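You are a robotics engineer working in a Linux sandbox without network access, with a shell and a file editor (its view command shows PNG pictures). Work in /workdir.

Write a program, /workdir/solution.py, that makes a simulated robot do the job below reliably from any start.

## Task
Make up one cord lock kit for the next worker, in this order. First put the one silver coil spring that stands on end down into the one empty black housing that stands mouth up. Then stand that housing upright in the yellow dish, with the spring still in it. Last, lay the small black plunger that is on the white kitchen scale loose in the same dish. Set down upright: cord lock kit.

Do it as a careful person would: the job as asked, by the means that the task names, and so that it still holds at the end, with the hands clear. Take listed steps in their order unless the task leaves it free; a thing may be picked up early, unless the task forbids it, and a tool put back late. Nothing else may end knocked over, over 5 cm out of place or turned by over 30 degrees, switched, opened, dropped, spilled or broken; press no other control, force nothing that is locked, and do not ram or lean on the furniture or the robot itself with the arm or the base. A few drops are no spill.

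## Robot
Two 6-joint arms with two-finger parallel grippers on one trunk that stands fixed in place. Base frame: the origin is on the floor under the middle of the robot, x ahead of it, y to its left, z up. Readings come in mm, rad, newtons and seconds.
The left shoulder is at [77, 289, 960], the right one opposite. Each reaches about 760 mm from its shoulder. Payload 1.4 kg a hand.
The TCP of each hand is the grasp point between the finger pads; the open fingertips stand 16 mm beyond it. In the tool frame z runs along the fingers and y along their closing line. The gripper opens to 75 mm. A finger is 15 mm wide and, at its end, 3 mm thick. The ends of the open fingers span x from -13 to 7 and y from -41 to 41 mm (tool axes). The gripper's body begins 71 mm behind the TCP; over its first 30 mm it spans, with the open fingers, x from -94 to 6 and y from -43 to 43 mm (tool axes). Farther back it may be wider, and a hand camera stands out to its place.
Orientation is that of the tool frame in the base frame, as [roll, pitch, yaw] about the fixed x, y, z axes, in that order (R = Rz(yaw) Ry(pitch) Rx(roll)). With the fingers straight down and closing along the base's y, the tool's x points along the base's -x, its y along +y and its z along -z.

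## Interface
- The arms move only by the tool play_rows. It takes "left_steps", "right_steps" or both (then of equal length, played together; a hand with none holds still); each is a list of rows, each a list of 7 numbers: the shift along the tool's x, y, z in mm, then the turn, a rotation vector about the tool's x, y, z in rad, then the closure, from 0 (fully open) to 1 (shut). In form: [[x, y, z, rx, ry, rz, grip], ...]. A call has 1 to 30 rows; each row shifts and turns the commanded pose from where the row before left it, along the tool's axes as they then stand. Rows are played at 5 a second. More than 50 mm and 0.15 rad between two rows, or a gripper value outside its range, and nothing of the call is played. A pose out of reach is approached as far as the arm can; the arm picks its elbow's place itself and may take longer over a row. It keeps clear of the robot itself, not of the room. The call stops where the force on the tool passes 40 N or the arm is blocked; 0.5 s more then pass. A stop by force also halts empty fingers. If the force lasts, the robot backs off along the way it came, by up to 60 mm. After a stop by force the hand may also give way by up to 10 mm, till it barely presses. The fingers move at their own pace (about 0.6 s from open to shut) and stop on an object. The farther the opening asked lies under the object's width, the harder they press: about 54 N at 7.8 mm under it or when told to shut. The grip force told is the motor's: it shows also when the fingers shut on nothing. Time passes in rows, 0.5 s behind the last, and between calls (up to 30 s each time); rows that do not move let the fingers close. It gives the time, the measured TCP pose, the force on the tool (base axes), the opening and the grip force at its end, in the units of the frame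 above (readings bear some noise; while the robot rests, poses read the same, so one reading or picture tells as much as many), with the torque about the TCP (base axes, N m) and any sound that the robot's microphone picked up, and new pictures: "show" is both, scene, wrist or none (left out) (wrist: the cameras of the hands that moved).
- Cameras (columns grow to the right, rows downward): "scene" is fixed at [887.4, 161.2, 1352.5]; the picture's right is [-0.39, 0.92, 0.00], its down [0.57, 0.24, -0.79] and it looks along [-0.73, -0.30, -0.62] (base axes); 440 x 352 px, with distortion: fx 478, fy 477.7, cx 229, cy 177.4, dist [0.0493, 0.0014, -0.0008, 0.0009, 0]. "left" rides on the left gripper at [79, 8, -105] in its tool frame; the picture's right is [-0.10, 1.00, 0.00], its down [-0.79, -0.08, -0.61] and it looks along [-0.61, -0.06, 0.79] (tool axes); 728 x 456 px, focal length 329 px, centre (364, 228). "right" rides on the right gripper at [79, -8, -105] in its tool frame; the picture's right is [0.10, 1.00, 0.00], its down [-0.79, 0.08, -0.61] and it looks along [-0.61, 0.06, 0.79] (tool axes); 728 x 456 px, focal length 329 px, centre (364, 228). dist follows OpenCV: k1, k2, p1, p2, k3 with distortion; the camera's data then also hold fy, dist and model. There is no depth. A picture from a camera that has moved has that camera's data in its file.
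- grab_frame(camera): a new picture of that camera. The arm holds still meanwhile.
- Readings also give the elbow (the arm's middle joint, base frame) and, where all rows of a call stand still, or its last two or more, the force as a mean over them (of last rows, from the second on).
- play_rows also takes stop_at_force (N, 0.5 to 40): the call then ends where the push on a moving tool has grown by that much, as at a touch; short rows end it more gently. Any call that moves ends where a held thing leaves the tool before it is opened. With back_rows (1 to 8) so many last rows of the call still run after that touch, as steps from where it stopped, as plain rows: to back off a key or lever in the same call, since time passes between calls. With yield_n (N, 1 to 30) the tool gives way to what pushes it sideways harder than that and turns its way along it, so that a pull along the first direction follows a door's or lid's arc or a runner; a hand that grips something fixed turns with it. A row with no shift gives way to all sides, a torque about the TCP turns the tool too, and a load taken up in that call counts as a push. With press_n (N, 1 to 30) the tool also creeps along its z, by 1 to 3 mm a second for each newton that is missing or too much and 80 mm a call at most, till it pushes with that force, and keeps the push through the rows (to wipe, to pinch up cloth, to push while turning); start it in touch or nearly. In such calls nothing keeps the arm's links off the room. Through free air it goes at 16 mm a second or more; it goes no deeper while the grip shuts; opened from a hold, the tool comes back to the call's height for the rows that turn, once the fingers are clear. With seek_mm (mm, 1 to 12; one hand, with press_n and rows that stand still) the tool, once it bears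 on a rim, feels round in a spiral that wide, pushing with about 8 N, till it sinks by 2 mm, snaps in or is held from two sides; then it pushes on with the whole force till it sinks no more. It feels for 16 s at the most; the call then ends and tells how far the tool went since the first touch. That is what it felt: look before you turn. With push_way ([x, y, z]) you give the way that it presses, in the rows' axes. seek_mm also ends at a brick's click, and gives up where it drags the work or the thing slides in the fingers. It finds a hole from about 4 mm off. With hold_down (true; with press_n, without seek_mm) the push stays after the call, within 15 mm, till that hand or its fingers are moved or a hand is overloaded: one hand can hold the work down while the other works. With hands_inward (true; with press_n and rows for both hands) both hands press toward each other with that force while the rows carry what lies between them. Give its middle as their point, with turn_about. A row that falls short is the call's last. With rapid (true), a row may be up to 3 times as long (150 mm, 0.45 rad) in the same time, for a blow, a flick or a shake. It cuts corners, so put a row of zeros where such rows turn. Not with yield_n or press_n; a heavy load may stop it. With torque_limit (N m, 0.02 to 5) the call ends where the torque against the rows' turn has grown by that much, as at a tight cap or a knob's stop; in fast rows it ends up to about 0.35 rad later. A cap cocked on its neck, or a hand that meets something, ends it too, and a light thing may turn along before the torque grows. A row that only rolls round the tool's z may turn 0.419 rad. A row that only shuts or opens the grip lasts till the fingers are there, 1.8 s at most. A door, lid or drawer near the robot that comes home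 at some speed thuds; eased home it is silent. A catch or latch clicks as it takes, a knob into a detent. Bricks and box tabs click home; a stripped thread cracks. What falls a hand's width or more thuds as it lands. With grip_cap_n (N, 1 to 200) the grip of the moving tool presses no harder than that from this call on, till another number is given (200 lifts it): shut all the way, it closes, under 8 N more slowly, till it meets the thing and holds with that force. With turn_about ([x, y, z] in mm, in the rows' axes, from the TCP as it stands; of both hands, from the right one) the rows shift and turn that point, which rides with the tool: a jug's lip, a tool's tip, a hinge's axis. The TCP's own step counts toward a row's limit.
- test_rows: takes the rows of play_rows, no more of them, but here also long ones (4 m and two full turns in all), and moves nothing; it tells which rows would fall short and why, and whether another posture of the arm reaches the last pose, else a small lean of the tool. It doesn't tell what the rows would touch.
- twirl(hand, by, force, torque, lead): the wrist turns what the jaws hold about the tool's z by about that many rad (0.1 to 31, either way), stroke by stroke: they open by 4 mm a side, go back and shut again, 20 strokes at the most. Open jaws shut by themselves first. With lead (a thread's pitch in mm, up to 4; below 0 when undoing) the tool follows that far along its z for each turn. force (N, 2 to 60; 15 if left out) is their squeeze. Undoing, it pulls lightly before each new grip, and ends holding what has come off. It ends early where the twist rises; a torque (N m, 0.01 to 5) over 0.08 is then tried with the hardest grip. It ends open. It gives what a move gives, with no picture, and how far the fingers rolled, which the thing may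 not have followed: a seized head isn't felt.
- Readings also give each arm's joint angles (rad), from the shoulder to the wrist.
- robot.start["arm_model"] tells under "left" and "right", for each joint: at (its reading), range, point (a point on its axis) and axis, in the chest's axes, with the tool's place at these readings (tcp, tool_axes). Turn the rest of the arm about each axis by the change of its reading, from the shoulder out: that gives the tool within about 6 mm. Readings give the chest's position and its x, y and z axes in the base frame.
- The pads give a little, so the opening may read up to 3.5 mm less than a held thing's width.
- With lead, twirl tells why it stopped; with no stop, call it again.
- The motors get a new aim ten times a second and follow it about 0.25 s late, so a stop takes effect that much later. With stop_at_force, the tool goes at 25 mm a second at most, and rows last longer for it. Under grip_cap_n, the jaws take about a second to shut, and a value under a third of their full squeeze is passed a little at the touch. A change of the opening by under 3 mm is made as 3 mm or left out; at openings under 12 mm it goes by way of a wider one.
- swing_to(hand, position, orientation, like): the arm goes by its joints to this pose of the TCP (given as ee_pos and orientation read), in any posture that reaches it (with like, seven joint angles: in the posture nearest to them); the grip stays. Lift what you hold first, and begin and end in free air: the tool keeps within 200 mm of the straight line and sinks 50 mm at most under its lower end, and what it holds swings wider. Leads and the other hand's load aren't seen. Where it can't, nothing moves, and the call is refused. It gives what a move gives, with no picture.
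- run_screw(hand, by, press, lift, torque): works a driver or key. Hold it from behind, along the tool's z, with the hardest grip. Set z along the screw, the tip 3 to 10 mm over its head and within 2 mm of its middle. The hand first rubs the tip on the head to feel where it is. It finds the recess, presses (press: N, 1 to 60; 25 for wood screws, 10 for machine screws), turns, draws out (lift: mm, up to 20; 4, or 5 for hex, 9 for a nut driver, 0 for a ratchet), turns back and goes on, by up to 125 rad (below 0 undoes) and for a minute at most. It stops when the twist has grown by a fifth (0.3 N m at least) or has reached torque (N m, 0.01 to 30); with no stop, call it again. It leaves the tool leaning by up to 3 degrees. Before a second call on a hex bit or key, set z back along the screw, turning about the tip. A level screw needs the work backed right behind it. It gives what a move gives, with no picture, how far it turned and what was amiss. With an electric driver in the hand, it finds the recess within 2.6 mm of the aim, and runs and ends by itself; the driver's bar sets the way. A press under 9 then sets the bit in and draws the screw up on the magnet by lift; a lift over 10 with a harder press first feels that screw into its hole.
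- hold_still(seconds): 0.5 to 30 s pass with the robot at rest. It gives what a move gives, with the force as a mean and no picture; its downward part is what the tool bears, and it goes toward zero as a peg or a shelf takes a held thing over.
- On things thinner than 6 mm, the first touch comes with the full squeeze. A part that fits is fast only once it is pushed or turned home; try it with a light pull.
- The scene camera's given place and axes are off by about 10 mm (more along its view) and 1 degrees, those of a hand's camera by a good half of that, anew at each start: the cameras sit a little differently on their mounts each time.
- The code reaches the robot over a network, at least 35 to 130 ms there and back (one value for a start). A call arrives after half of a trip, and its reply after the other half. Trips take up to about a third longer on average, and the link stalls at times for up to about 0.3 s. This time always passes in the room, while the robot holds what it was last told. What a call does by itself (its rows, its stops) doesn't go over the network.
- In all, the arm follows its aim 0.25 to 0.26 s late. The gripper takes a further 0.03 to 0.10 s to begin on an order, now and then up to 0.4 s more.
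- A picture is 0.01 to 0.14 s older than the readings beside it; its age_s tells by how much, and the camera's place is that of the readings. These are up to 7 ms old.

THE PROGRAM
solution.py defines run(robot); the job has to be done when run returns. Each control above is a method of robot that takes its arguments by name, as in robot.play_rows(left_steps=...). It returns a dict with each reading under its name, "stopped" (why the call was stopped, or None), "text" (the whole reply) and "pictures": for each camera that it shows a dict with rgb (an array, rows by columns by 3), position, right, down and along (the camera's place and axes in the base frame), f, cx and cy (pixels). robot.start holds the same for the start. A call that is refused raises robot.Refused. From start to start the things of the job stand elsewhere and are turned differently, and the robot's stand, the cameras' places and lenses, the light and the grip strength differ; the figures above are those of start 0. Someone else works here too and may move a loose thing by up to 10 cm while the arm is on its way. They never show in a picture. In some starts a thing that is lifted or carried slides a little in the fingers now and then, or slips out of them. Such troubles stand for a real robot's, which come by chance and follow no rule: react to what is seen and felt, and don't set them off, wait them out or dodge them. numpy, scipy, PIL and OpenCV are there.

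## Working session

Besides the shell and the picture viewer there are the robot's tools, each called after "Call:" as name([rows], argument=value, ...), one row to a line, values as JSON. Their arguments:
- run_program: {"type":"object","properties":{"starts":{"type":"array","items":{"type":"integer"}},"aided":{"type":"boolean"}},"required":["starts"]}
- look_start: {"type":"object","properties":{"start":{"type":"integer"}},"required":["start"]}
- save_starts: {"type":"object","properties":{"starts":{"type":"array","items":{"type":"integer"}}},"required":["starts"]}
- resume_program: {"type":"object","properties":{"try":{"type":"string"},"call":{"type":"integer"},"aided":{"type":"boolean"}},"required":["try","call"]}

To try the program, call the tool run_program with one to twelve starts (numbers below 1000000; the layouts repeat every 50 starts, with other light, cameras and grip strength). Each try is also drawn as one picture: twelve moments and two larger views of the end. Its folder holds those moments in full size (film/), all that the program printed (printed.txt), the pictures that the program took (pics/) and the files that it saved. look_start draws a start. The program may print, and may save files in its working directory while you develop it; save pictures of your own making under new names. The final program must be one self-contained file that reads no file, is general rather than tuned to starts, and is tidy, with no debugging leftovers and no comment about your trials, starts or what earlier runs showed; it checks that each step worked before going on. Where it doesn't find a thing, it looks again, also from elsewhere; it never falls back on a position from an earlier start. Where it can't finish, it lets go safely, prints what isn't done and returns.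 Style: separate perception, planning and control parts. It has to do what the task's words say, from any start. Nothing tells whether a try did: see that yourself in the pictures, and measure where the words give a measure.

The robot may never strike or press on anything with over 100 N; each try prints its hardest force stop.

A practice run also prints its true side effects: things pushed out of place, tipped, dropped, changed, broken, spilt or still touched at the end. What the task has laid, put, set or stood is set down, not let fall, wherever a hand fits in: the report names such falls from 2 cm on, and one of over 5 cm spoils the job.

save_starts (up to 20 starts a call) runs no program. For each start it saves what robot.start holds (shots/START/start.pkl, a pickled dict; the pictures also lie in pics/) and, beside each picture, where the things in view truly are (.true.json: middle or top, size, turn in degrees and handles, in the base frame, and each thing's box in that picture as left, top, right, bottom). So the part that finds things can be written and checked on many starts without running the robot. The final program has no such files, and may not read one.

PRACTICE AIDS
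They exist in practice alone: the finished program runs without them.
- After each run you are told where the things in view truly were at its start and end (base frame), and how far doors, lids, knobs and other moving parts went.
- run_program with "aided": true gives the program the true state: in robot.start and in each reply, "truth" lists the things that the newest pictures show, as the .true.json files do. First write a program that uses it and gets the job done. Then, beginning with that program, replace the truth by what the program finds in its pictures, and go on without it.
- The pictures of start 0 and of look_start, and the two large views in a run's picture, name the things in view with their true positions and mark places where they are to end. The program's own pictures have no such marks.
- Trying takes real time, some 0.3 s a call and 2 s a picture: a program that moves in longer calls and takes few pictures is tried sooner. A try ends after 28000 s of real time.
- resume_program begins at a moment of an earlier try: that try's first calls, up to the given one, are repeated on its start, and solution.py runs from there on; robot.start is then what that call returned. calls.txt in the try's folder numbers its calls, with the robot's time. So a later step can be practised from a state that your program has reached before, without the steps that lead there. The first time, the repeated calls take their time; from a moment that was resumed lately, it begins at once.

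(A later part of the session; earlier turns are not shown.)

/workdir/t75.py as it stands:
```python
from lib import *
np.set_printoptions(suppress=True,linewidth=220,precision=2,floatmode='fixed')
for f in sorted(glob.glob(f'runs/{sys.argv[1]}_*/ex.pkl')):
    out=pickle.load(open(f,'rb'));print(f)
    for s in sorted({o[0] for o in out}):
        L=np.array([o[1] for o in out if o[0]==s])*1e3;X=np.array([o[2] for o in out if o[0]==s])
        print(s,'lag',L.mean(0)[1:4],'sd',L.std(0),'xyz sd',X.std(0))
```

```bash
cd /workdir && python t75.py 038
```

```text
runs/038_start112/ex.pkl
0 lag [15.53 -6.87  1.75] sd [0.42 2.28 1.11 1.82 0.82 0.65] xyz sd [0.45 0.18 0.76]
1 lag [15.51 -5.56  1.07] sd [0.67 3.63 1.07 2.67 0.25 0.36] xyz sd [0.98 0.31 1.16]
2 lag [12.92 -6.45  1.02] sd [0.26 3.06 1.42 2.86 0.51 1.04] xyz sd [0.72 0.13 0.86]
3 lag [11.16 -2.78 -0.14] sd [0.39 3.15 1.26 1.97 0.36 2.79] xyz sd [0.70 0.22 1.07]
4 lag [14.53 -6.25  3.04] sd [0.54 2.86 1.80 3.41 0.38 0.28] xyz sd [0.86 0.21 0.81]
5 lag [ 8.37 -3.19  2.11] sd [0.61 1.78 3.05 3.25 0.61 2.07] xyz sd [0.52 0.22 1.01]
runs/038_start125/ex.pkl
0 lag [10.07  0.40 -1.96] sd [0.77 3.09 1.16 2.26 0.15 0.60] xyz sd [0.85 0.32 0.98]
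1 lag [ 8.59  1.78 -3.13] sd [0.35 1.59 2.32 1.95 0.17 0.28] xyz sd [0.63 0.17 0.63]
2 lag [ 8.18  1.69 -2.31] sd [0.74 2.15 1.16 2.01 0.77 1.73] xyz sd [0.46 0.35 0.72]
3 lag [ 8.27  0.77 -1.50] sd [1.06 2.04 1.99 2.65 0.71 1.90] xyz sd [0.48 0.39 0.74]
4 lag [ 6.98  2.84 -3.85] sd [0.23 1.60 1.62 1.72 0.21 0.36] xyz sd [0.38 0.10 0.42]
5 lag [ 6.10  3.21 -2.52] sd [0.70 1.82 2.24 1.90 1.01 2.30] xyz sd [0.70 0.31 0.65]
```

```bash
cd /workdir && wc -l src/*.py && cat src/e_arm.py
```

```text
  112 src/a_geom.py
  266 src/b2_things.py
  325 src/b_see.py
  189 src/c_world.py
  242 src/d_plan.py
  194 src/e_arm.py
  583 src/f_job.py
 1911 total


# ---------------------------------------------------------------- control: one arm

EMPTY = 3.0


class Arm:
    """Moves a hand to true poses, making up for the calibrated errors and the joints' friction."""

    FRICTION = np.array([0.003, 0.012, 0.007, 0.005, 0.005, 0.005])
    FINEST = np.array([0.0015, 0.0008, 0.001, 0.002, 0.004, 0.004])
    SHAKE = np.outer(np.linspace(1.5, 0.3, 24) * np.cos(np.arange(24) * 2 * np.pi / 3),
                     [0.005, 0.016, -0.016, 0.013, 0.007, 0.007])
    ALL, IN_PLANE, PAIR, LAST = np.array([[1] * 6, [0, 1, 1, 1, 0, 0], [0, 1, 0, 1, 0, 0], [0] * 5 + [1]], bool)

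    def __init__(self, robot, hand, world):
        self.robot, self.hand, self.world = robot, hand, world
        self.kinematics = world.kinematics[hand]
        self.bias, self.play, self.droop = np.zeros((3, 6))
        self.read(robot.start)
        self.way, self.settled = np.zeros((2, 6))
        self.take_aim()
        self.closure, self.held, self.stopped, self.barred = 0.0, None, False, []

    def take_aim(self):
        """Take the arm to be commanded to where it rests."""
        self.aim = self.joints + self.droop
        self.command = self.kinematics.forward(self.aim)

    def regain(self):
        """After a stop, go up a little and find out anew where the arm is commanded to."""
        droop, self.stopped = self.droop, False
        self.shift(20 * UP, 5, settle=True, tolerance=np.inf)
        self.droop = droop
        self.take_aim()

    def read(self, reply):
        self.reply, self.opening = reply, reply[self.hand + "_width"]
        R = Rotation.from_euler("xyz", reply[self.hand + "_orientation"]).as_matrix()
        near = np.array(reply[self.hand + "_joint angles"])[Kinematics.JOINTS]
        p = np.array(reply[self.hand + "_ee_pos"], float)
        self.joints = self.kinematics.inverse(p, R, near, -0.1, -0.1)[0] + self.bias

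    def error(self, joints):
        return self.world.joint_errors(self.hand, self.kinematics.gravity(joints)) + self.play

    def pose(self):
        return self.kinematics.forward(self.joints + self.error(self.joints))

    def foot(self):
        """Where the held thing's foot is."""
        p, R = self.pose()
        return p + R @ self.held.foot

    def tip(self):
        """Where the lowest corner of the fingertips is."""
        return lowest_tip(*self.pose(), self.opening)

    def look(self):
        self.reply = {**self.reply, **self.robot.grab_frame(camera=self.hand)}
        view = self.world.view(self.hand, self.reply, self.play)
        self.bias = self.bias + 0.5 * (view.joints - self.joints)
        self.joints, self.play = view.joints, view.play
        return view

    def move(self, p, R, pace=35.0, settle=False, joints=ALL, tolerance=5.0):
        """Go straight to a pose with these joints, by pace mm a row; with settle, precisely."""
        start, axes = self.pose()
        spin = rotvec(axes.T @ R)
        count = int(np.ceil(max(np.linalg.norm(p - start) / pace, np.linalg.norm(spin) / 0.11, 1)))
        if np.linalg.norm(p - start) > 60:
            self.play = np.zeros(6)
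        q, path = self.joints, []
        for share in np.arange(1, count + 1) / count:
            true, miss = self.kinematics.inverse(start + share * (p - start), axes @ turn(share * spin),
                                                 q + self.error(q), 0.08, 0.3)
            q = true - self.error(true)
            path.append(q)
        if miss > tolerance:
            raise Trouble(f"the {self.hand} hand can't reach {np.round(p)}")
        (self.settle if settle else self.follow)(path, joints)
        dbg("  mv", self.hand[0], len(path), settle, "lag", (self.aim - self.joints) * 1e3, "miss", (self.pose()[0] - p) @ turn(self.kinematics.bearing(p) * UP))  #DBG

    def shift(self, by, pace=35.0, **options):
        p, R = self.pose()
        self.move(p + by, R, pace, **options)

    def carry(self, place, R, pace, settle=False):
        """Take the held thing's foot to a place."""
        self.move(place - R @ self.held.foot, R, pace, settle)

    def sidestep(self, by):
        """Move the fingertips along their closing line with the last joint alone, which is the finest."""
        lever = self.kinematics.jacobian(self.joints)[:3, 5] @ self.kinematics.forward(self.joints)[1][:, 1]
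        self.settle([self.joints + self.LAST * by / lever], self.LAST)

    def inch(self, down, outward):
        """Move the held thing a small step with the shoulder and the wrist alone, neither of which turns back."""
        foot, (_, _, axes, points) = self.foot(), self.kinematics.chain(self.joints)
        turns = np.linalg.pinv(np.cross(axes, foot - points).T * self.PAIR)
        way = np.where(self.PAIR, np.sign(turns @ -UP), self.way)
        change = turns @ (outward * heading(self.kinematics.bearing(foot)) - down * UP)
        self.send([self.aim + way * np.maximum(way * change, 0) + 0.7 * (way - self.way) * self.FRICTION], rest=3)
        self.way = way

    def follow(self, path, joints):
        """Play a path of joint readings. Each joint's aim leads it by its friction."""
        way, last, aims = self.way, self.joints, []
        for q in path:
            moves = np.abs(q - last) > self.FINEST
            way, last = np.where(moves, np.sign(q - last), way), np.where(moves, q, last)
            aims.append(last + self.droop + way * self.FRICTION)
        self.send(np.where(joints, aims, self.aim), rest=4)
        self.way = np.where(joints, way, self.way)

    def settle(self, path, joints):
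        """Play a path with a dying tremor, which leaves the joints in the middle of their friction's dead band."""
        aims = np.vstack([path, path[-1] + self.SHAKE, path[-1]]) + self.droop
        self.send(np.where(joints, aims, self.aim))
        self.way, self.settled = np.where(joints, 0.0, self.way), self.settled + joints
        self.droop = self.droop + joints * (self.aim - self.joints - self.droop) / np.minimum(self.settled + 0.5, 5)

    def send(self, aims, rest=1, **options):
        rows = []
        for aim in aims:
            shift, spin = self.step_to(aim)
            parts = 1 + int(max(np.linalg.norm(shift) / 46, np.linalg.norm(spin) / 0.14, np.abs(aim - self.aim).max() / 0.15))
            rows += [self.row_to(q) for q in np.linspace(self.aim, aim, parts + 1)[1:]]
            self.aim = aim
        rows += [[0.0] * 6 + [self.closure]] * rest
        for end in range((len(rows) - 1) % 30 + 1, len(rows) + 1, 30):
            self.read(self.robot.play_rows(**{self.hand + "_steps": rows[max(end - 30, 0):end]}, **options))
            if self.reply["stopped"] or "out of reach" in self.reply["text"]:
                self.take_aim()
                self.stopped = True
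                raise Trouble(f"the {self.hand} arm was stopped: {self.reply['stopped'] or 'out of reach'}")
        if self.held and self.opening < EMPTY:
            raise Trouble(f"the {self.held.name} is not in the hand")

    def step_to(self, q):
        (p, R), (to, axes) = self.command, self.kinematics.forward(q)
        return R.T @ (to - p), rotvec(R.T @ axes)

    def row_to(self, q):
        """The next row, in round figures that the robot follows exactly."""
        (p, R), (shift, spin) = self.command, self.step_to(q)
        shift, spin = np.round(shift, 1), np.radians(np.round(np.degrees(spin), 2))
        self.command = p + R @ shift, R @ turn(spin)
        return [*map(float, shift), *map(float, spin), self.closure]

    def spread(self, opening):
        """Set empty fingers to an opening with the next move."""
        if not self.held:
            self.closure = 1 - opening / 75

    def open(self, opening):
        self.held = None
        self.spread(opening)
        self.send([self.aim])

    def grip(self, force):
        self.closure = 1.0
        self.send([self.aim] * 2, grip_cap_n=force)

    def rise(self, height):
        """Go straight up till the fingertips are that high over the table."""
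        missing = self.world.table + height - self.tip()[2]
        if missing > 6:
            self.shift(missing * UP, 20, tolerance=np.inf)

    def travel(self, p, R, height=58.0):
        """Go to a pose, passing at least that high over the table."""
        self.rise(height)
        lack = self.world.table + height - (p + TIP * R[:, 2])[2]
        if lack > 6:
            self.move(p + lack * UP, R, tolerance=np.inf)
        self.move(p, R)

    def visit(self, pose, height=58.0):
        """Go to a pose for a picture, unless there is none or it has failed before; tells whether it went."""
        if pose is None or any(np.linalg.norm(pose[0] - p) < 30 for p in self.barred):
            return False
        try:
            self.travel(*pose, height)
        except Trouble:
            if self.stopped or not self.held:
                self.barred.append(pose[0])
            raise
        return True

    def park(self):
        side = np.sign(self.kinematics.shoulder[1])
        self.travel(np.r_[self.kinematics.shoulder[:2] + [220, side * 90], self.world.table + 240], tool_axes(side * 0.3), 100)
```

```bash
cd /workdir && cat src/f_job.py
```

```text
# ---------------------------------------------------------------- control: looking

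class Lookout:
    """Moves the hands' cameras about to calibrate them and to find things."""

    CALIBRATION_VIEWS = ((190, 0, 12, 0), (150, -45, 0, 0), (110, -45, 20, 10), (100, 0, 5, -12), (150, 45, 0, 0),
                         (110, 40, 20, 0), (150, 0, 30, 12), (120, -20, 8, 0), (120, 20, 15, -8), (170, -30, 5, 8))
    SWEEP = ((380, 170), (560, 170), (520, -20), (380, 350))
    AROUND = np.array([(0, 0), (-70, 60), (-70, -60), (70, 0)])

    def __init__(self, robot):
        self.robot, self.world = robot, World(robot.start)
        self.arms = {hand: Arm(robot, hand, self.world) for hand in HANDS}
        self.first_views = [View(robot.start["pictures"]["scene"])] + [self.world.view(hand, robot.start) for hand in HANDS]
        self.active, self.calibrated = None, set()

    def place(self, name):
        return self.world.place(self.world.things[name])

    def activate(self, hand):
        """That arm, with the other one out of its way."""
        for other in HANDS:
            if other != hand and self.active in (None, other):
                self.arms[other].park()
        self.active = hand
        return self.arms[hand]

    def use(self, hand):
        if hand not in self.calibrated:
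            self.calibrate(hand)
        return self.activate(hand)

    def overviews(self, hands, near=None):
        """Sets of wide views from high up: of the surroundings of a place, or else of the whole table."""
        if near is None:
            yield self.first_views
        for hand in hands:
            side = 1 if hand == "left" else -1
            for x, y in np.array(self.SWEEP) * [1, side] if near is None else near[:2] + self.AROUND:
                pose = look_pose(self.world, hand, np.array([x, y, self.world.table]), 240, lead=0.3, least_height=OVER_ALL)
                if pose is not None and self.activate(hand).visit(pose, OVER_ALL):
                    yield [self.arms[hand].look()]
        if self.active and not self.arms[self.active].held:
            self.arms[self.active].park()
        yield [View(self.robot.grab_frame(camera="scene")["pictures"]["scene"])]

    def calibrate(self, hand):
        """Look at the scale from several poses, with the fingers standing out against it."""
        world = self.world
        if "scale" in world.things and self.calibrate_over_scale(self.activate(hand)):
            return
        for views in self.overviews(HANDS):
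            for _, pose in sorted((locate_scale(view, world.table) for view in views), key=lambda fit: -fit[0]):
                if pose is not None:
                    world.expect("scale", pose, pose[2])
                    if self.calibrate_over_scale(self.activate(hand)):
                        return
        raise Trouble("the scale was not found")

    def calibrate_over_scale(self, arm):
        world, good, fingers = self.world, 0, [0, 0]
        for k, (distance, *angles) in enumerate(self.CALIBRATION_VIEWS):
            pose = look_pose(world, arm.hand, self.place("scale") + SCALE_TOP * UP, distance, *np.radians(angles), -0.06)
            arm.spread((50, 34, 60)[k % 3])
            if not arm.visit(pose, 100):
                continue
            view = arm.look()
            view.finger_edges = find_fingers(view, 12 if min(fingers) else 40)
            for edges in view.finger_edges:
                fingers[int(edges.points[0, 1] > 0)] += 1
            edges = find_scale(view, world.table, world.things["scale"].pose)
            if edges is not None:
                world.note(view, "scale", edges)
                good += 1
            world.adjust(view, 4)
            dbg("cal", arm.hand, k, good, fingers, world.things["scale"].pose, world.table)  #DBG
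            if good >= 7 and min(fingers) >= 3 or k >= 3 and not good:
                break
        if good >= 3 and min(fingers) >= 1:
            self.calibrated.add(arm.hand)
        return arm.hand in self.calibrated

    def sight(self, arm, name, within=130.0, bearing=False):
        """Take a picture and find a thing within some mm of where it was; tells whether it was found.

        With bearing, the fingertips bear on the table beside it.
        """
        world, view = self.world, arm.look()
        place = self.place(name)
        if name == "dish":
            edges = find_dish(view, world.table, place)
        elif name == "plunger":
            scale = world.support(place)[0] == "scale" and find_scale(view, world.table, world.things["scale"].pose)
            if scale:
                world.note(view, "scale", scale)
            edges = find_plunger(view, place, within, world.dark_things())
        else:
            thing, flat = world.things[name], unit(view.camera.p - place - HOUSING_TOP * UP)[2] < 0.42
            edges = track_housing(view, place, thing.pose[2]) if name == "housing" and thing.seen and flat else None
            edges = edges or find_upright(view, name, place, within, world.off_scale)
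        if edges is not None:
            dbg("see", name, edges.place - place, round(np.degrees(edges.yaw)), getattr(view, "dbg", 0), *(["glint", float(glint_in_mouth(view, edges.place, edges.yaw))] if name == "housing" else []))  #DBG
            world.note(view, name, edges)
        else: dbg("see", name, "NOT FOUND", getattr(view, "dbg", 0))  #DBG
        if bearing and world.things[name].seen:
            view.bears_beside, world.things[name].felt_by = world.things[name], arm.hand
        world.adjust(view)
        self.view = view
        return edges is not None

    def inspect(self, arm, name, within=130.0):
        """Look at a thing from afar and then from near; tells whether it is there."""
        arm.spread(40)
        views = [(110, 0), (90, 0.4), (90, -0.4)] if name == "dish" else [(100, 0), (45, 0.7), (45, -0.7), (45, 0)]
        found = 0
        for k, (distance, swing) in enumerate(views):
            if k == 0 and self.world.things[name].seen and name != "dish":
                distance = 60
            if not arm.visit(look_pose(self.world, arm.hand, self.place(name) + 20 * UP, distance, swing, lead=0.15)):
                continue
            found += self.sight(arm, name, within)
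            if found >= 2 and self.world.things[name].seen >= (2 if name == "dish" else 3) or k == 1 and not found:
                break
        return min(found, self.world.things[name].seen) >= 2

    def spring_inside(self, arm):
        """Look steeply into the housing along its long side, from where its cord hole doesn't glint."""
        for distance, swing in ((45, 0.0), (80, 0.3), (80, -0.3)):
            swing += off_line(self.world, arm.hand)
            pose = look_pose(self.world, arm.hand, self.place("housing") + 20 * UP, distance, swing, lead=0.3)
            if arm.visit(pose) and self.sight(arm, "housing"):
                place, yaw = self.place("housing"), self.world.things["housing"].pose[2]
                along = abs(unit((self.view.camera.p - place) * [1, 1, 0]) @ heading(yaw)) > 0.75
                if along and glint_in_mouth(self.view, place, yaw) > 1.45:
                    return True
        return False

    def free_spot(self, hand):
        """The nearest place for the housing that a picture shows to be bare, or None."""
        arm, spots = self.use(hand), work_spots(self.world, hand)
        while spots:
            if arm.visit(look_pose(self.world, hand, spots[0], 160, lead=0.22)):
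                view = arm.look()
                for spot in spots:
                    if is_bare(view, spot):
                        return spot
            spots = [spot for spot in spots if np.linalg.norm(spot - spots[0]) > 70]
        return None

    def leads(self, name, views):
        """Places where these views may show a thing, likeliest first."""
        table = self.world.table
        if name == "dish":
            return [edges.place for edges in (find_dish(view, table) for view in views) if edges is not None]
        found = [spot for view in views for spot in spots(view, table, name == "spring")]
        return [place for _, place in sorted(found, key=lambda spot: -spot[0])
                if place[0] > 200 and self.world.off_scale(place)]

    def locate(self, name, hand=None):
        """Find a thing from near: where it was last, else by following the leads in wider views."""
        world, tried = self.world, []
        last = self.place(name) if name in world.things else None
        if last is not None and self.inspect(self.use(hand or self.hand_for(last)), name):
            return
        for views in self.overviews([hand] if hand else HANDS if last is None else [self.active], last):
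            for place in self.leads(name, views)[:4]:
                chosen = hand or self.hand_for(place)
                if (world.kinematics[chosen].distance(place) > (800 if name == "dish" else 660)
                        or any(np.linalg.norm(place - p) < 25 for p in tried)
                        or last is not None and np.linalg.norm(place - last) > 200):
                    continue
                tried.append(place)
                arm = self.use(chosen)
                world.expect(name, place)
                if self.inspect(arm, name, 70):
                    return
        world.things.pop(name, None)
        raise Trouble(f"the {name} was not found")

    def hand_for(self, place):
        if self.active and self.world.kinematics[self.active].distance(place) < 600:
            return self.active
        return nearest_hands(self.world, place)[0]


# ---------------------------------------------------------------- control: the job

class Held:
    """A thing between the fingers: its foot's place and its axes in the tool frame, and where it was taken."""

    def __init__(self, name, place, yaw, p, R):
        self.name, self.origin = name, (place, R)
        self.foot, self.axes = R.T @ (place - p) * [1, 0, 1], R.T @ turn(yaw * UP)


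class Job(Lookout):
    GRIP_FORCE = {"spring": 4, "housing": 14, "plunger": 12}
    HELD_WIDTH = {"spring": (3.5, 7.5), "housing": (7.5, 13.5), "plunger": (6.0, 22.0)}

    def __init__(self, robot):
        super().__init__(robot)
        self.inserted = self.loaded = False
        self.pull_left = LONGEST_PULL

    def watch(self, arm, thing, bearing=False):
        """Look at a thing that should not have moved; tells whether it was seen."""
        seen = self.sight(arm, thing.name, bearing=bearing)
        if self.world.things[thing.name] is not thing:
            raise Trouble(f"the {thing.name} is no longer where it was")
        return seen

    def straddle(self, grasp, heights):
        """Bring the open fingers down astride a thing through these heights over the hold, looking on the way."""
        arm, thing, unseen = self.use(grasp.hand), self.world.things[grasp.name], 0
        arm.spread(grasp.opening)
        p, R = grasp.pose(self.world.place(thing))
        arm.travel(p + 40 * UP, R)
        for height in heights:
            unseen = 0 if self.watch(arm, thing) else unseen + 1
            if unseen > 1:
                raise Trouble(f"the {thing.name} is no longer in view")
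            arm.move(*grasp.pose(self.world.place(thing) + height * UP), 4, settle=True)
        return arm

    def close_in(self, arm, grasp, height, within):
        """Bring the fingers to rest at a height over the hold, within so many mm along, across and up."""
        thing = self.world.things[grasp.name]
        for slack in np.linspace(1, 2, 12):
            self.watch(arm, thing)
            p, R = grasp.pose(self.world.place(thing) + height * UP)
            miss = (p - arm.pose()[0]) @ turn(grasp.yaw * UP)
            dbg("take", grasp.name, "miss", miss)  #DBG
            if (np.abs(miss) < slack * np.array(within)).all():
                return
            arm.move(p, R, 4, settle=True)
        raise Trouble(f"the fingers did not come to rest at the {grasp.name}")

    def feel_table(self, arm, grasp):
        """Lower the fingers astride a thing till they touch the table, to know how high it is there."""
        world, thing = self.world, self.world.things[grasp.name]
        foot = world.place(thing)
        if grasp.room(world, foot - (arm.tip() - foot)[2] * UP) < 1.5:
            return
        for depth in (6, 12):
            arm.shift((foot[2] - depth - arm.tip()[2]) * UP, 2.0, joints=arm.IN_PLANE)
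            dbg("feel", grasp.name, (arm.tip() - foot)[2], np.array(arm.reply[arm.hand + "_contact_force"]))  #DBG
            if (arm.tip() - foot)[2] > 3.5 - depth:
                self.watch(arm, thing, bearing=True)
                dbg("felt", thing.pose[3], world.table, world.place(thing) - foot)  #DBG
                break
        for other in (world.things["spring"], world.things["housing"]):
            if not other.felt_by:
                other.pose[3] = thing.pose[3]

    def take(self, grasp):
        """Close in on a thing and grip it."""
        world, name, thing = self.world, grasp.name, self.world.things[grasp.name]
        over = 2.0 if name == "plunger" else 0.0
        arm = self.straddle(grasp, (22, 9, over))
        if name == "spring" and not thing.felt_by:
            self.feel_table(arm, grasp)
            arm.move(*grasp.pose(self.place(name)), 4, settle=True)
        self.close_in(arm, grasp, over, (1.2, 0.8, 0.7) if name == "spring" else (1.5, 0.8, 1.5))
        if name == "plunger":
            arm.shift((grasp.pose(self.place(name))[0][2] - arm.pose()[0][2] - 0.5) * UP, 1, settle=True, joints=arm.IN_PLANE)
            self.watch(arm, thing)
            dbg("take", name, "miss", grasp.pose(self.place(name))[0] - arm.pose()[0])  #DBG
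        held = Held(name, self.place(name), thing.pose[2], *arm.pose())
        tru(arm)  #DBG
        arm.grip(self.GRIP_FORCE[name])
        dbg("gripped", name, arm.opening, arm.reply[arm.hand + "_finger_force"], held.foot)  #DBG
        least, most = self.HELD_WIDTH[name]
        if not least < arm.opening < most:
            arm.open(grasp.opening)
            world.expect(name, self.place(name), thing.pose[2])
            raise Trouble(f"the grip did not get the {name} right")
        arm.held = held
        del world.things[name]
        return arm

    def lift(self, arm):
        arm.shift((self.world.table + CARRY_HEIGHT - arm.foot()[2]) * UP, 10, tolerance=15)
        arm.look(); tru(arm)  #DBG

    def set_down(self, arm, place, R, opening, feel=True):
        """Lower the held thing to a place and on till it bears, let go and draw the hand up."""
        arm.carry(place + 8 * UP, R, 6, settle=True)
        for depth in range(0, 13, 3):
            before = (arm.foot() - place)[2]
            arm.carry(place - depth * UP, R, 4)
            height = (arm.foot() - place)[2]
            dbg("set", arm.foot() - place)  #DBG
            if height + depth > 3.5 and before - height < 1.2 or height < 2.5 and not feel:
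                break
        held, foot, axes = arm.held, arm.foot(), arm.pose()[1] @ arm.held.axes
        dbg("set", foot - place); arm.look(); tru(arm)  #DBG
        arm.open(opening)
        arm.look(); tru(arm)  #DBG
        self.world.expect(held.name, foot, np.arctan2(axes[1, 0], axes[0, 0]))
        arm.shift(30 * UP, 8)

    def line_up_housing(self, hand, spot=None):
        """Stand the housing on a spot, or where it is, with its long side pointing along that hand's arm."""
        plan = plan_turn(self.world, hand, self.place("housing") if spot is None else spot)
        if plan is None:
            raise Trouble("the housing is out of reach")
        grasp, R = plan
        dbg("TURN", grasp.hand, np.degrees([grasp.pitch, off_line(self.world, hand)]), spot)  #DBG
        if grasp.hand != self.active:
            self.locate("housing", grasp.hand)
        arm = self.take(grasp)
        if spot is None:
            spot = np.r_[arm.foot()[:2], self.world.table]
            arm.shift(9 * UP, 5)
            arm.carry(spot + 9 * UP, R, 8)
        else:
            self.lift(arm)
            arm.carry(spot + CARRY_HEIGHT * UP, R, 22)
        self.set_down(arm, spot, R, 22)
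        self.locate("housing", hand)

    def spring_into_housing(self):
        world = self.world
        self.locate("spring")
        hand = nearest_hands(world, self.place("spring"), self.place("housing"))[0]
        if hand != self.active:
            self.locate("spring", hand)
            self.locate("housing", hand)
        awkward = world.kinematics[hand].distance(self.place("housing")) > UPRIGHT_REACH or not plan_spring(world, hand)
        spot = self.free_spot(hand) if awkward else None
        if spot is not None or abs(off_line(world, hand)) > 0.2:
            self.line_up_housing(hand, spot)
        grasp = plan_spring(world, hand)
        if grasp is None:
            raise Trouble("the spring is out of reach")
        dbg("SPRING", grasp.hand, np.degrees([grasp.pitch, off_line(world, hand)]))  #DBG
        beside = Grasp(hand, "housing", along_housing(world, hand), grasp.pitch, HOUSING_WAYS[0][1])
        if not world.things["housing"].felt_by and beside.room(world, self.place("housing")) > 3:
            self.feel_table(self.straddle(beside, (20, 0)), beside)
            self.arms[hand].shift(30 * UP, 8)
        arm = self.take(grasp)
        self.lift(arm)
        for aside in (0, 0, 0.35, -0.35, 0, 0.7, -0.7):
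            if self.hover(arm, self.over_housing(arm, grasp), aside) and self.insert(arm):
                self.inserted = True
                return self.seat_spring(hand)
            arm.shift(max(12 - self.spring_offset(arm)[2], 2) * UP, 3, joints=arm.IN_PLANE)
        raise Trouble("the spring did not go into the housing")

    def over_housing(self, arm, grasp):
        """Carry the held spring to over the housing, wherever that now is; gives the hand's axes."""
        world = self.world
        for _ in range(3):
            housing, R = world.things["housing"], grasp.turned(along_housing(world, arm.hand))
            arm.carry(np.r_[housing.pose[:2], world.table + CARRY_HEIGHT], R, 22)
            if not self.sight(arm, "housing"):
                self.locate("housing", arm.hand)
            elif world.things["housing"] is housing:
                return R
            if abs(off_line(world, arm.hand)) > 0.4:
                raise Trouble("the housing has been turned")
            world.things["housing"].pose[3] = housing.pose[3]
        raise Trouble("the housing doesn't stay in view")

    def hover(self, arm, R, aside):
        """Bring the held spring to rest over the mouth, so many mm aside of its middle; tells whether it got there."""
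        housing = self.world.things["housing"]
        seen = housing.seen
        arm.carry(self.place("housing") + (HOUSING_TOP + 12) * UP, R, 4, settle=True)
        for slack in np.linspace(1, 2, 12):
            along, across, height = self.aim_spring(arm)
            if not 5 < height < 9 or abs(along) > 1.2 * slack or abs(across - aside) > 1.5:
                arm.carry(self.place("housing") + (HOUSING_TOP + 7) * UP, R, 4, settle=True)
            elif abs(across - aside) > 0.2 * slack:
                arm.sidestep(across - aside)
            else:
                return self.world.things["housing"] is housing and housing.seen > seen
        return False

    def insert(self, arm, step=1.0):
        """Inch the held spring down into the mouth and let go of it over the bore; tells whether it got there."""
        (along, _, height), lags = self.spring_offset(arm), [0.0]
        for count in range(1, 22):
            arm.inch(step, -0.6 * along)
            arm.look()
            along, across, height = self.spring_offset(arm)
            lag = height + count * step
            dbg("inch", along, across, height, lag, np.array(arm.reply[arm.hand + "_contact_force"])); tru(arm)  #DBG
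            if height > 1.0:
                lags.append(lag)
            elif lag > np.mean(lags[-2:]) + 2.6 or abs(along) > 1.7:
                return False
            if -height > 3.8 and abs(along) < np.interp(-height, [4, 6.5], [0.5, 1.3]):
                arm.open(15)
                arm.look(); tru(arm)  #DBG
                arm.shift(30 * UP, 8)
                return True
            if -height > 6.5:
                return False
        return False

    def seat_spring(self, hand):
        """Pinch along the mouth just over its rim, till nothing is felt there: that rights a spring which has caught."""
        world, arm = self.world, self.arms[hand]
        grasp = next(holds(world, [hand], "housing", MOUTH_WAYS), None)
        if grasp is None:
            return
        world.expect("housing", self.place("housing"), world.things["housing"].pose[2])
        self.sight(arm, "housing")
        over = HOUSING_TOP + 2.5 - lowest_tip(*grasp.pose(np.zeros(3)), 0)[2]
        self.straddle(grasp, (over + 10, over))
        for _ in range(4):
            self.close_in(arm, grasp, over, (2.5, 0.7, 0.9))
            arm.grip(self.GRIP_FORCE["spring"])
            width = arm.opening
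            dbg("PINCH", width, (arm.tip() - self.place("housing"))[2]); arm.look(); tru(arm)  #DBG
            arm.open(grasp.opening)
            if width < EMPTY:
                return
            over += 1.5 * (width > self.HELD_WIDTH["spring"][1])
        raise Trouble("the spring does not drop into the housing")

    def spring_offset(self, arm):
        """The held spring's foot from the mouth: how far beyond it, to its right and over it."""
        R, off = arm.pose()[1], arm.foot() - self.place("housing") - HOUSING_TOP * UP
        return -off @ unit(R[:, 0] * [1, 1, 0]), -off @ unit(R[:, 1] * [1, 1, 0]), off[2]

    def aim_spring(self, arm):
        """Look at the held spring and the mouth beyond it; gives the spring's offset."""
        world, view, held = self.world, arm.look(), arm.held
        if self.spring_offset(arm)[2] > 3:
            slide = spring_slide(view, held.foot, held.axes)
            dbg("  slide", slide)  #DBG
        mask = np.zeros(view.grey.shape, np.uint8)
        fill_hull(mask, view.tool_camera.project(held.foot + SHAPES["spring"] @ held.axes.T))
        clear = view.clear * (1 - cv2.dilate(mask, disc(3)))
        edges = trace_mouth(view, self.place("housing"), world.things["housing"].pose[2], clear)
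        dbg("  mouth", None if edges is None else (edges.place - self.place("housing"), len(edges.points)))  #DBG
        if edges is not None:
            world.note(view, "housing", edges)
        world.adjust(view)
        dbg("aim", np.array(self.spring_offset(arm))); tru(arm)  #DBG
        return self.spring_offset(arm)

    def draw_dish_nearer(self, hand, p, R, pull):
        """Take the dish by its near rim and slide it a little toward the robot."""
        dbg("PULL", hand, pull)  #DBG
        arm, dish = self.use(hand), self.world.things["dish"]
        rim = p - self.place("dish")
        arm.spread(32)
        arm.travel(p - 45 * R[:, 2], R)
        for back in (30, 0):
            if not self.sight(arm, "dish") or self.world.things["dish"] is not dish:
                raise Trouble("the dish is no longer where it was")
            arm.move(self.place("dish") + rim - back * R[:, 2], R, 8, settle=True)
        arm.look(); tru(arm)  #DBG
        arm.open(9)
        arm.look(); tru(arm); dbg(arm.opening)  #DBG
        arm.shift(pull, 5)
        arm.look(); tru(arm)  #DBG
        arm.open(32)
        arm.shift(-30 * R[:, 2], 8)
        before = self.place("dish")
        self.world.expect("dish", before + pull)
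        self.locate("dish", hand)
        self.pull_left -= np.linalg.norm(self.place("dish") - before)
        tru(arm); dbg("left", self.pull_left)  #DBG

    def over_dish(self, arm, grasp, spot_for):
        """Carry the held thing to over its spot in the dish; gives that spot and the hand's axes."""
        checked = None
        for _ in range(4):
            dish, found = self.world.things["dish"], spot_for(self.world, grasp)
            if found is None:
                break
            spot, R = found
            arm.carry(np.r_[spot[:2], self.world.table + OVER_RIM], R, 22)
            tru(arm)  #DBG
            before = self.place("dish")
            if not self.sight(arm, "dish") and dish is not checked:
                self.locate("dish", arm.hand)
                checked = self.world.things["dish"]
            elif self.world.things["dish"] is dish:
                return spot + self.place("dish") - before, R
        raise Trouble("no spot in the dish is in reach")

    def housing_into_dish(self):
        world = self.world
        self.locate("dish")
        hands = nearest_hands(world, self.place("dish"))
        if not serves_dish(world, hands[0], PITCHES[-2]):
            plan = plan_pull(world, self.pull_left) if self.pull_left > 10 else None
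            if plan is not None:
                return self.draw_dish_nearer(*plan)
            if not serves_dish(world, hands[0], PITCHES[-1]):
                raise Trouble("the dish is out of reach")
        grasp = plan_housing(world, hands)
        if grasp is None:
            in_line = abs(off_line(world, hands[0])) < 0.2
            return self.line_up_housing(hands[0], self.free_spot(hands[0]) if in_line else None)
        dbg("HOUSING", grasp.hand, np.degrees([grasp.pitch, off_line(world, grasp.hand)]))  #DBG
        if grasp.hand != self.active:
            self.locate("dish", grasp.hand)
        self.locate("housing", grasp.hand)
        grasp = plan_housing(world, [grasp.hand]) or grasp
        arm = self.take(grasp)
        self.lift(arm)
        self.set_down(arm, *self.over_dish(arm, grasp, housing_spot), 21)

    def plunger_into_dish(self):
        grasp = plan_plunger(self.world)
        if grasp is None:
            raise Trouble("no hand reaches both the plunger and the dish")
        dbg("PLUNGER", grasp.hand, np.degrees(grasp.pitch), grasp.opening)  #DBG
        if grasp.hand != self.active:
            self.locate("plunger", grasp.hand)
        arm = self.take(grasp)
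        self.lift(arm)
        self.set_down(arm, *self.over_dish(arm, grasp, plunger_spot), arm.opening + 7, False)

    def in_dish(self, name):
        return self.world.support(self.place(name))[0] == "dish"

    def next_step(self):
        """Look at how the work stands; gives the step to do, or None if all is done."""
        self.locate("housing")
        if self.inserted and not self.loaded:
            self.inserted = self.loaded = self.spring_inside(self.arms[self.active])
        if not self.loaded:
            return self.spring_into_housing
        if not self.in_dish("housing"):
            return self.housing_into_dish
        if "plunger" not in self.world.things:
            self.world.expect("plunger", self.place("scale"))
        if self.in_dish("plunger") and len(dark_marks(self.view, dish_floor(self.world), 36, self.world.dark_things())):
            return None
        self.locate("plunger")
        return None if self.in_dish("plunger") else self.plunger_into_dish

    def recover(self):
        """Stand whatever the hand still holds back where it was taken, and draw the hand up."""
        arm = self.arms[self.active]
        if arm.held and arm.opening < EMPTY:
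            self.world.expect(arm.held.name, arm.foot())
            arm.open(20)
        if arm.stopped:
            arm.regain()
        if arm.held:
            place, R = arm.held.origin
            arm.shift(max(self.world.table + OVER_RIM - arm.foot()[2], 0) * UP, 10, tolerance=np.inf)
            arm.carry(np.r_[place[:2], self.world.table + OVER_RIM], R, 22)
            self.set_down(arm, place, R, arm.opening + 10)
        arm.rise(60)

    def work(self):
        """Do step after step, and try again after a trouble; gives what is left undone, or None."""
        troubles = []
        for _ in range(20):
            try:
                if self.active:
                    self.recover()
                if len(troubles) >= 8:
                    break
                step = self.next_step()
                if step is None:
                    return None
                step()
            except (Trouble, self.robot.Refused) as trouble:
                troubles.append(str(trouble))
                dbg("TROUBLE", trouble); print(len(_REC), trouble)  #DBG
                self.arms[self.active].look(); tru(self.arms[self.active])  #DBG
                if "not found" in str(trouble): break  #DBG
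        return troubles[-1] if troubles else "the steps did not hold"


def run(robot):
    job = Job(robot)
    trouble = job.work()
    if trouble:
        print("Not done:", trouble)
    job.arms[job.active].park()
```

```bash
cd /workdir && ls runs | tail -40; sed -n '/def insert/,/def seat_spring/p' runs/030_start*/solution.py 2>/dev/null | head -70; ls runs/030* | head; cat ins.sh
```

```text
029_start129
029_start130
030_start100
030_start102
030_start103
030_start104
030_start131
030_start132
030_start133
030_start134
031_start133
032_start103
032_start120
032_start124
032_start126
032_start134
033_start103
033_start120
033_start126
033_start134
034_start105
034_start106
034_start107
034_start109
034_start110
034_start111
034_start133
034_start134
035_start103
036_start111
036_start112
036_start113
036_start115
036_start117
036_start118
036_start123
036_start125
037_start112
038_start112
038_start125
    def insert(self, arm, R):
        """Lower the held spring into the mouth and let go of it over the bore; tells whether it got there."""
        if self.hover(arm, R):
            off, depth = self.sink(arm, 4.5)
            if off < 1.9 and 1.6 < depth < 2.8:
                off, depth = self.sink(arm, 5.5)
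            for slack in np.linspace(0.5, 1.3, 6) if off < 1.9 and depth > 2.8 else ():
                if off < slack and 3.5 < depth < 7.7:
                    arm.open(15)
                    arm.look(); tru(arm)  #DBG
                    arm.shift(30 * UP, 8)
                    return True
                off, depth = self.sink(arm, 5.8, settle=True)
        arm.shift((12 - self.spring_offset(arm)[2]) * UP, 3, joints=arm.IN_PLANE)
        return False

    def seat_spring(self, hand):
    def insert(self, arm, R):
        """Lower the held spring into the mouth and let go of it over the bore; tells whether it got there."""
        if self.hover(arm, R):
            off, depth = self.sink(arm, 4.5)
            if off < 1.9 and 1.6 < depth < 2.8:
                off, depth = self.sink(arm, 5.5)
            for slack in np.linspace(0.5, 1.3, 6) if off < 1.9 and depth > 2.8 else ():
                if off < slack and 3.5 < depth < 7.7:
                    arm.open(15)
                    arm.look(); tru(arm)  #DBG
                    arm.shift(30 * UP, 8)
                    return True
                off, depth = self.sink(arm, 5.8, settle=True)
        arm.shift((12 - self.spring_offset(arm)[2]) * UP, 3, joints=arm.IN_PLANE)
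        return False

    def seat_spring(self, hand):
    def insert(self, arm, R):
        """Lower the held spring into the mouth and let go of it over the bore; tells whether it got there."""
        if self.hover(arm, R):
            off, depth = self.sink(arm, 4.5)
            if off < 1.9 and 1.6 < depth < 2.8:
                off, depth = self.sink(arm, 5.5)
            for slack in np.linspace(0.5, 1.3, 6) if off < 1.9 and depth > 2.8 else ():
                if off < slack and 3.5 < depth < 7.7:
                    arm.open(15)
                    arm.look(); tru(arm)  #DBG
                    arm.shift(30 * UP, 8)
                    return True
                off, depth = self.sink(arm, 5.8, settle=True)
        arm.shift((12 - self.spring_offset(arm)[2]) * UP, 3, joints=arm.IN_PLANE)
        return False

    def seat_spring(self, hand):
    def insert(self, arm, R):
        """Lower the held spring into the mouth and let go of it over the bore; tells whether it got there."""
        if self.hover(arm, R):
            off, depth = self.sink(arm, 4.5)
            if off < 1.9 and 1.6 < depth < 2.8:
                off, depth = self.sink(arm, 5.5)
            for slack in np.linspace(0.5, 1.3, 6) if off < 1.9 and depth > 2.8 else ():
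                if off < slack and 3.5 < depth < 7.7:
                    arm.open(15)
                    arm.look(); tru(arm)  #DBG
                    arm.shift(30 * UP, 8)
                    return True
                off, depth = self.sink(arm, 5.8, settle=True)
        arm.shift((12 - self.spring_offset(arm)[2]) * UP, 3, joints=arm.IN_PLANE)
        return False

    def seat_spring(self, hand):
    def insert(self, arm, R):
        """Lower the held spring into the mouth and let go of it over the bore; tells whether it got there."""
runs/030_start100:
calls.txt
dbg.txt
film
film.png
pics
printed.txt
rec.pkl
solution.py

#!/bin/bash
for d in runs/$1_*; do echo "== $d $(grep -E 'SPRING' $d/dbg.txt | head -1) $(grep -E 'PINCH' $d/dbg.txt | awk '{printf " pinch %s",$3}') glint $(grep glint $d/dbg.txt | awk '{printf " %s",$NF}' | awk '{for(i=NF-3;i<=NF;i++)printf " %s",$i}')"; grep -E "\] (inch|aim)" $d/dbg.txt | sed -E 's/ +/ /g' | awk '/aim/{last=$0} /inch/{ if(last!="")printf("\n%s ::",last); last=""; printf(" %.1f/%.1f",$3,$5)} END{print ""}' | grep -v '^$'; done 2>/dev/null | cut -c1-260
```

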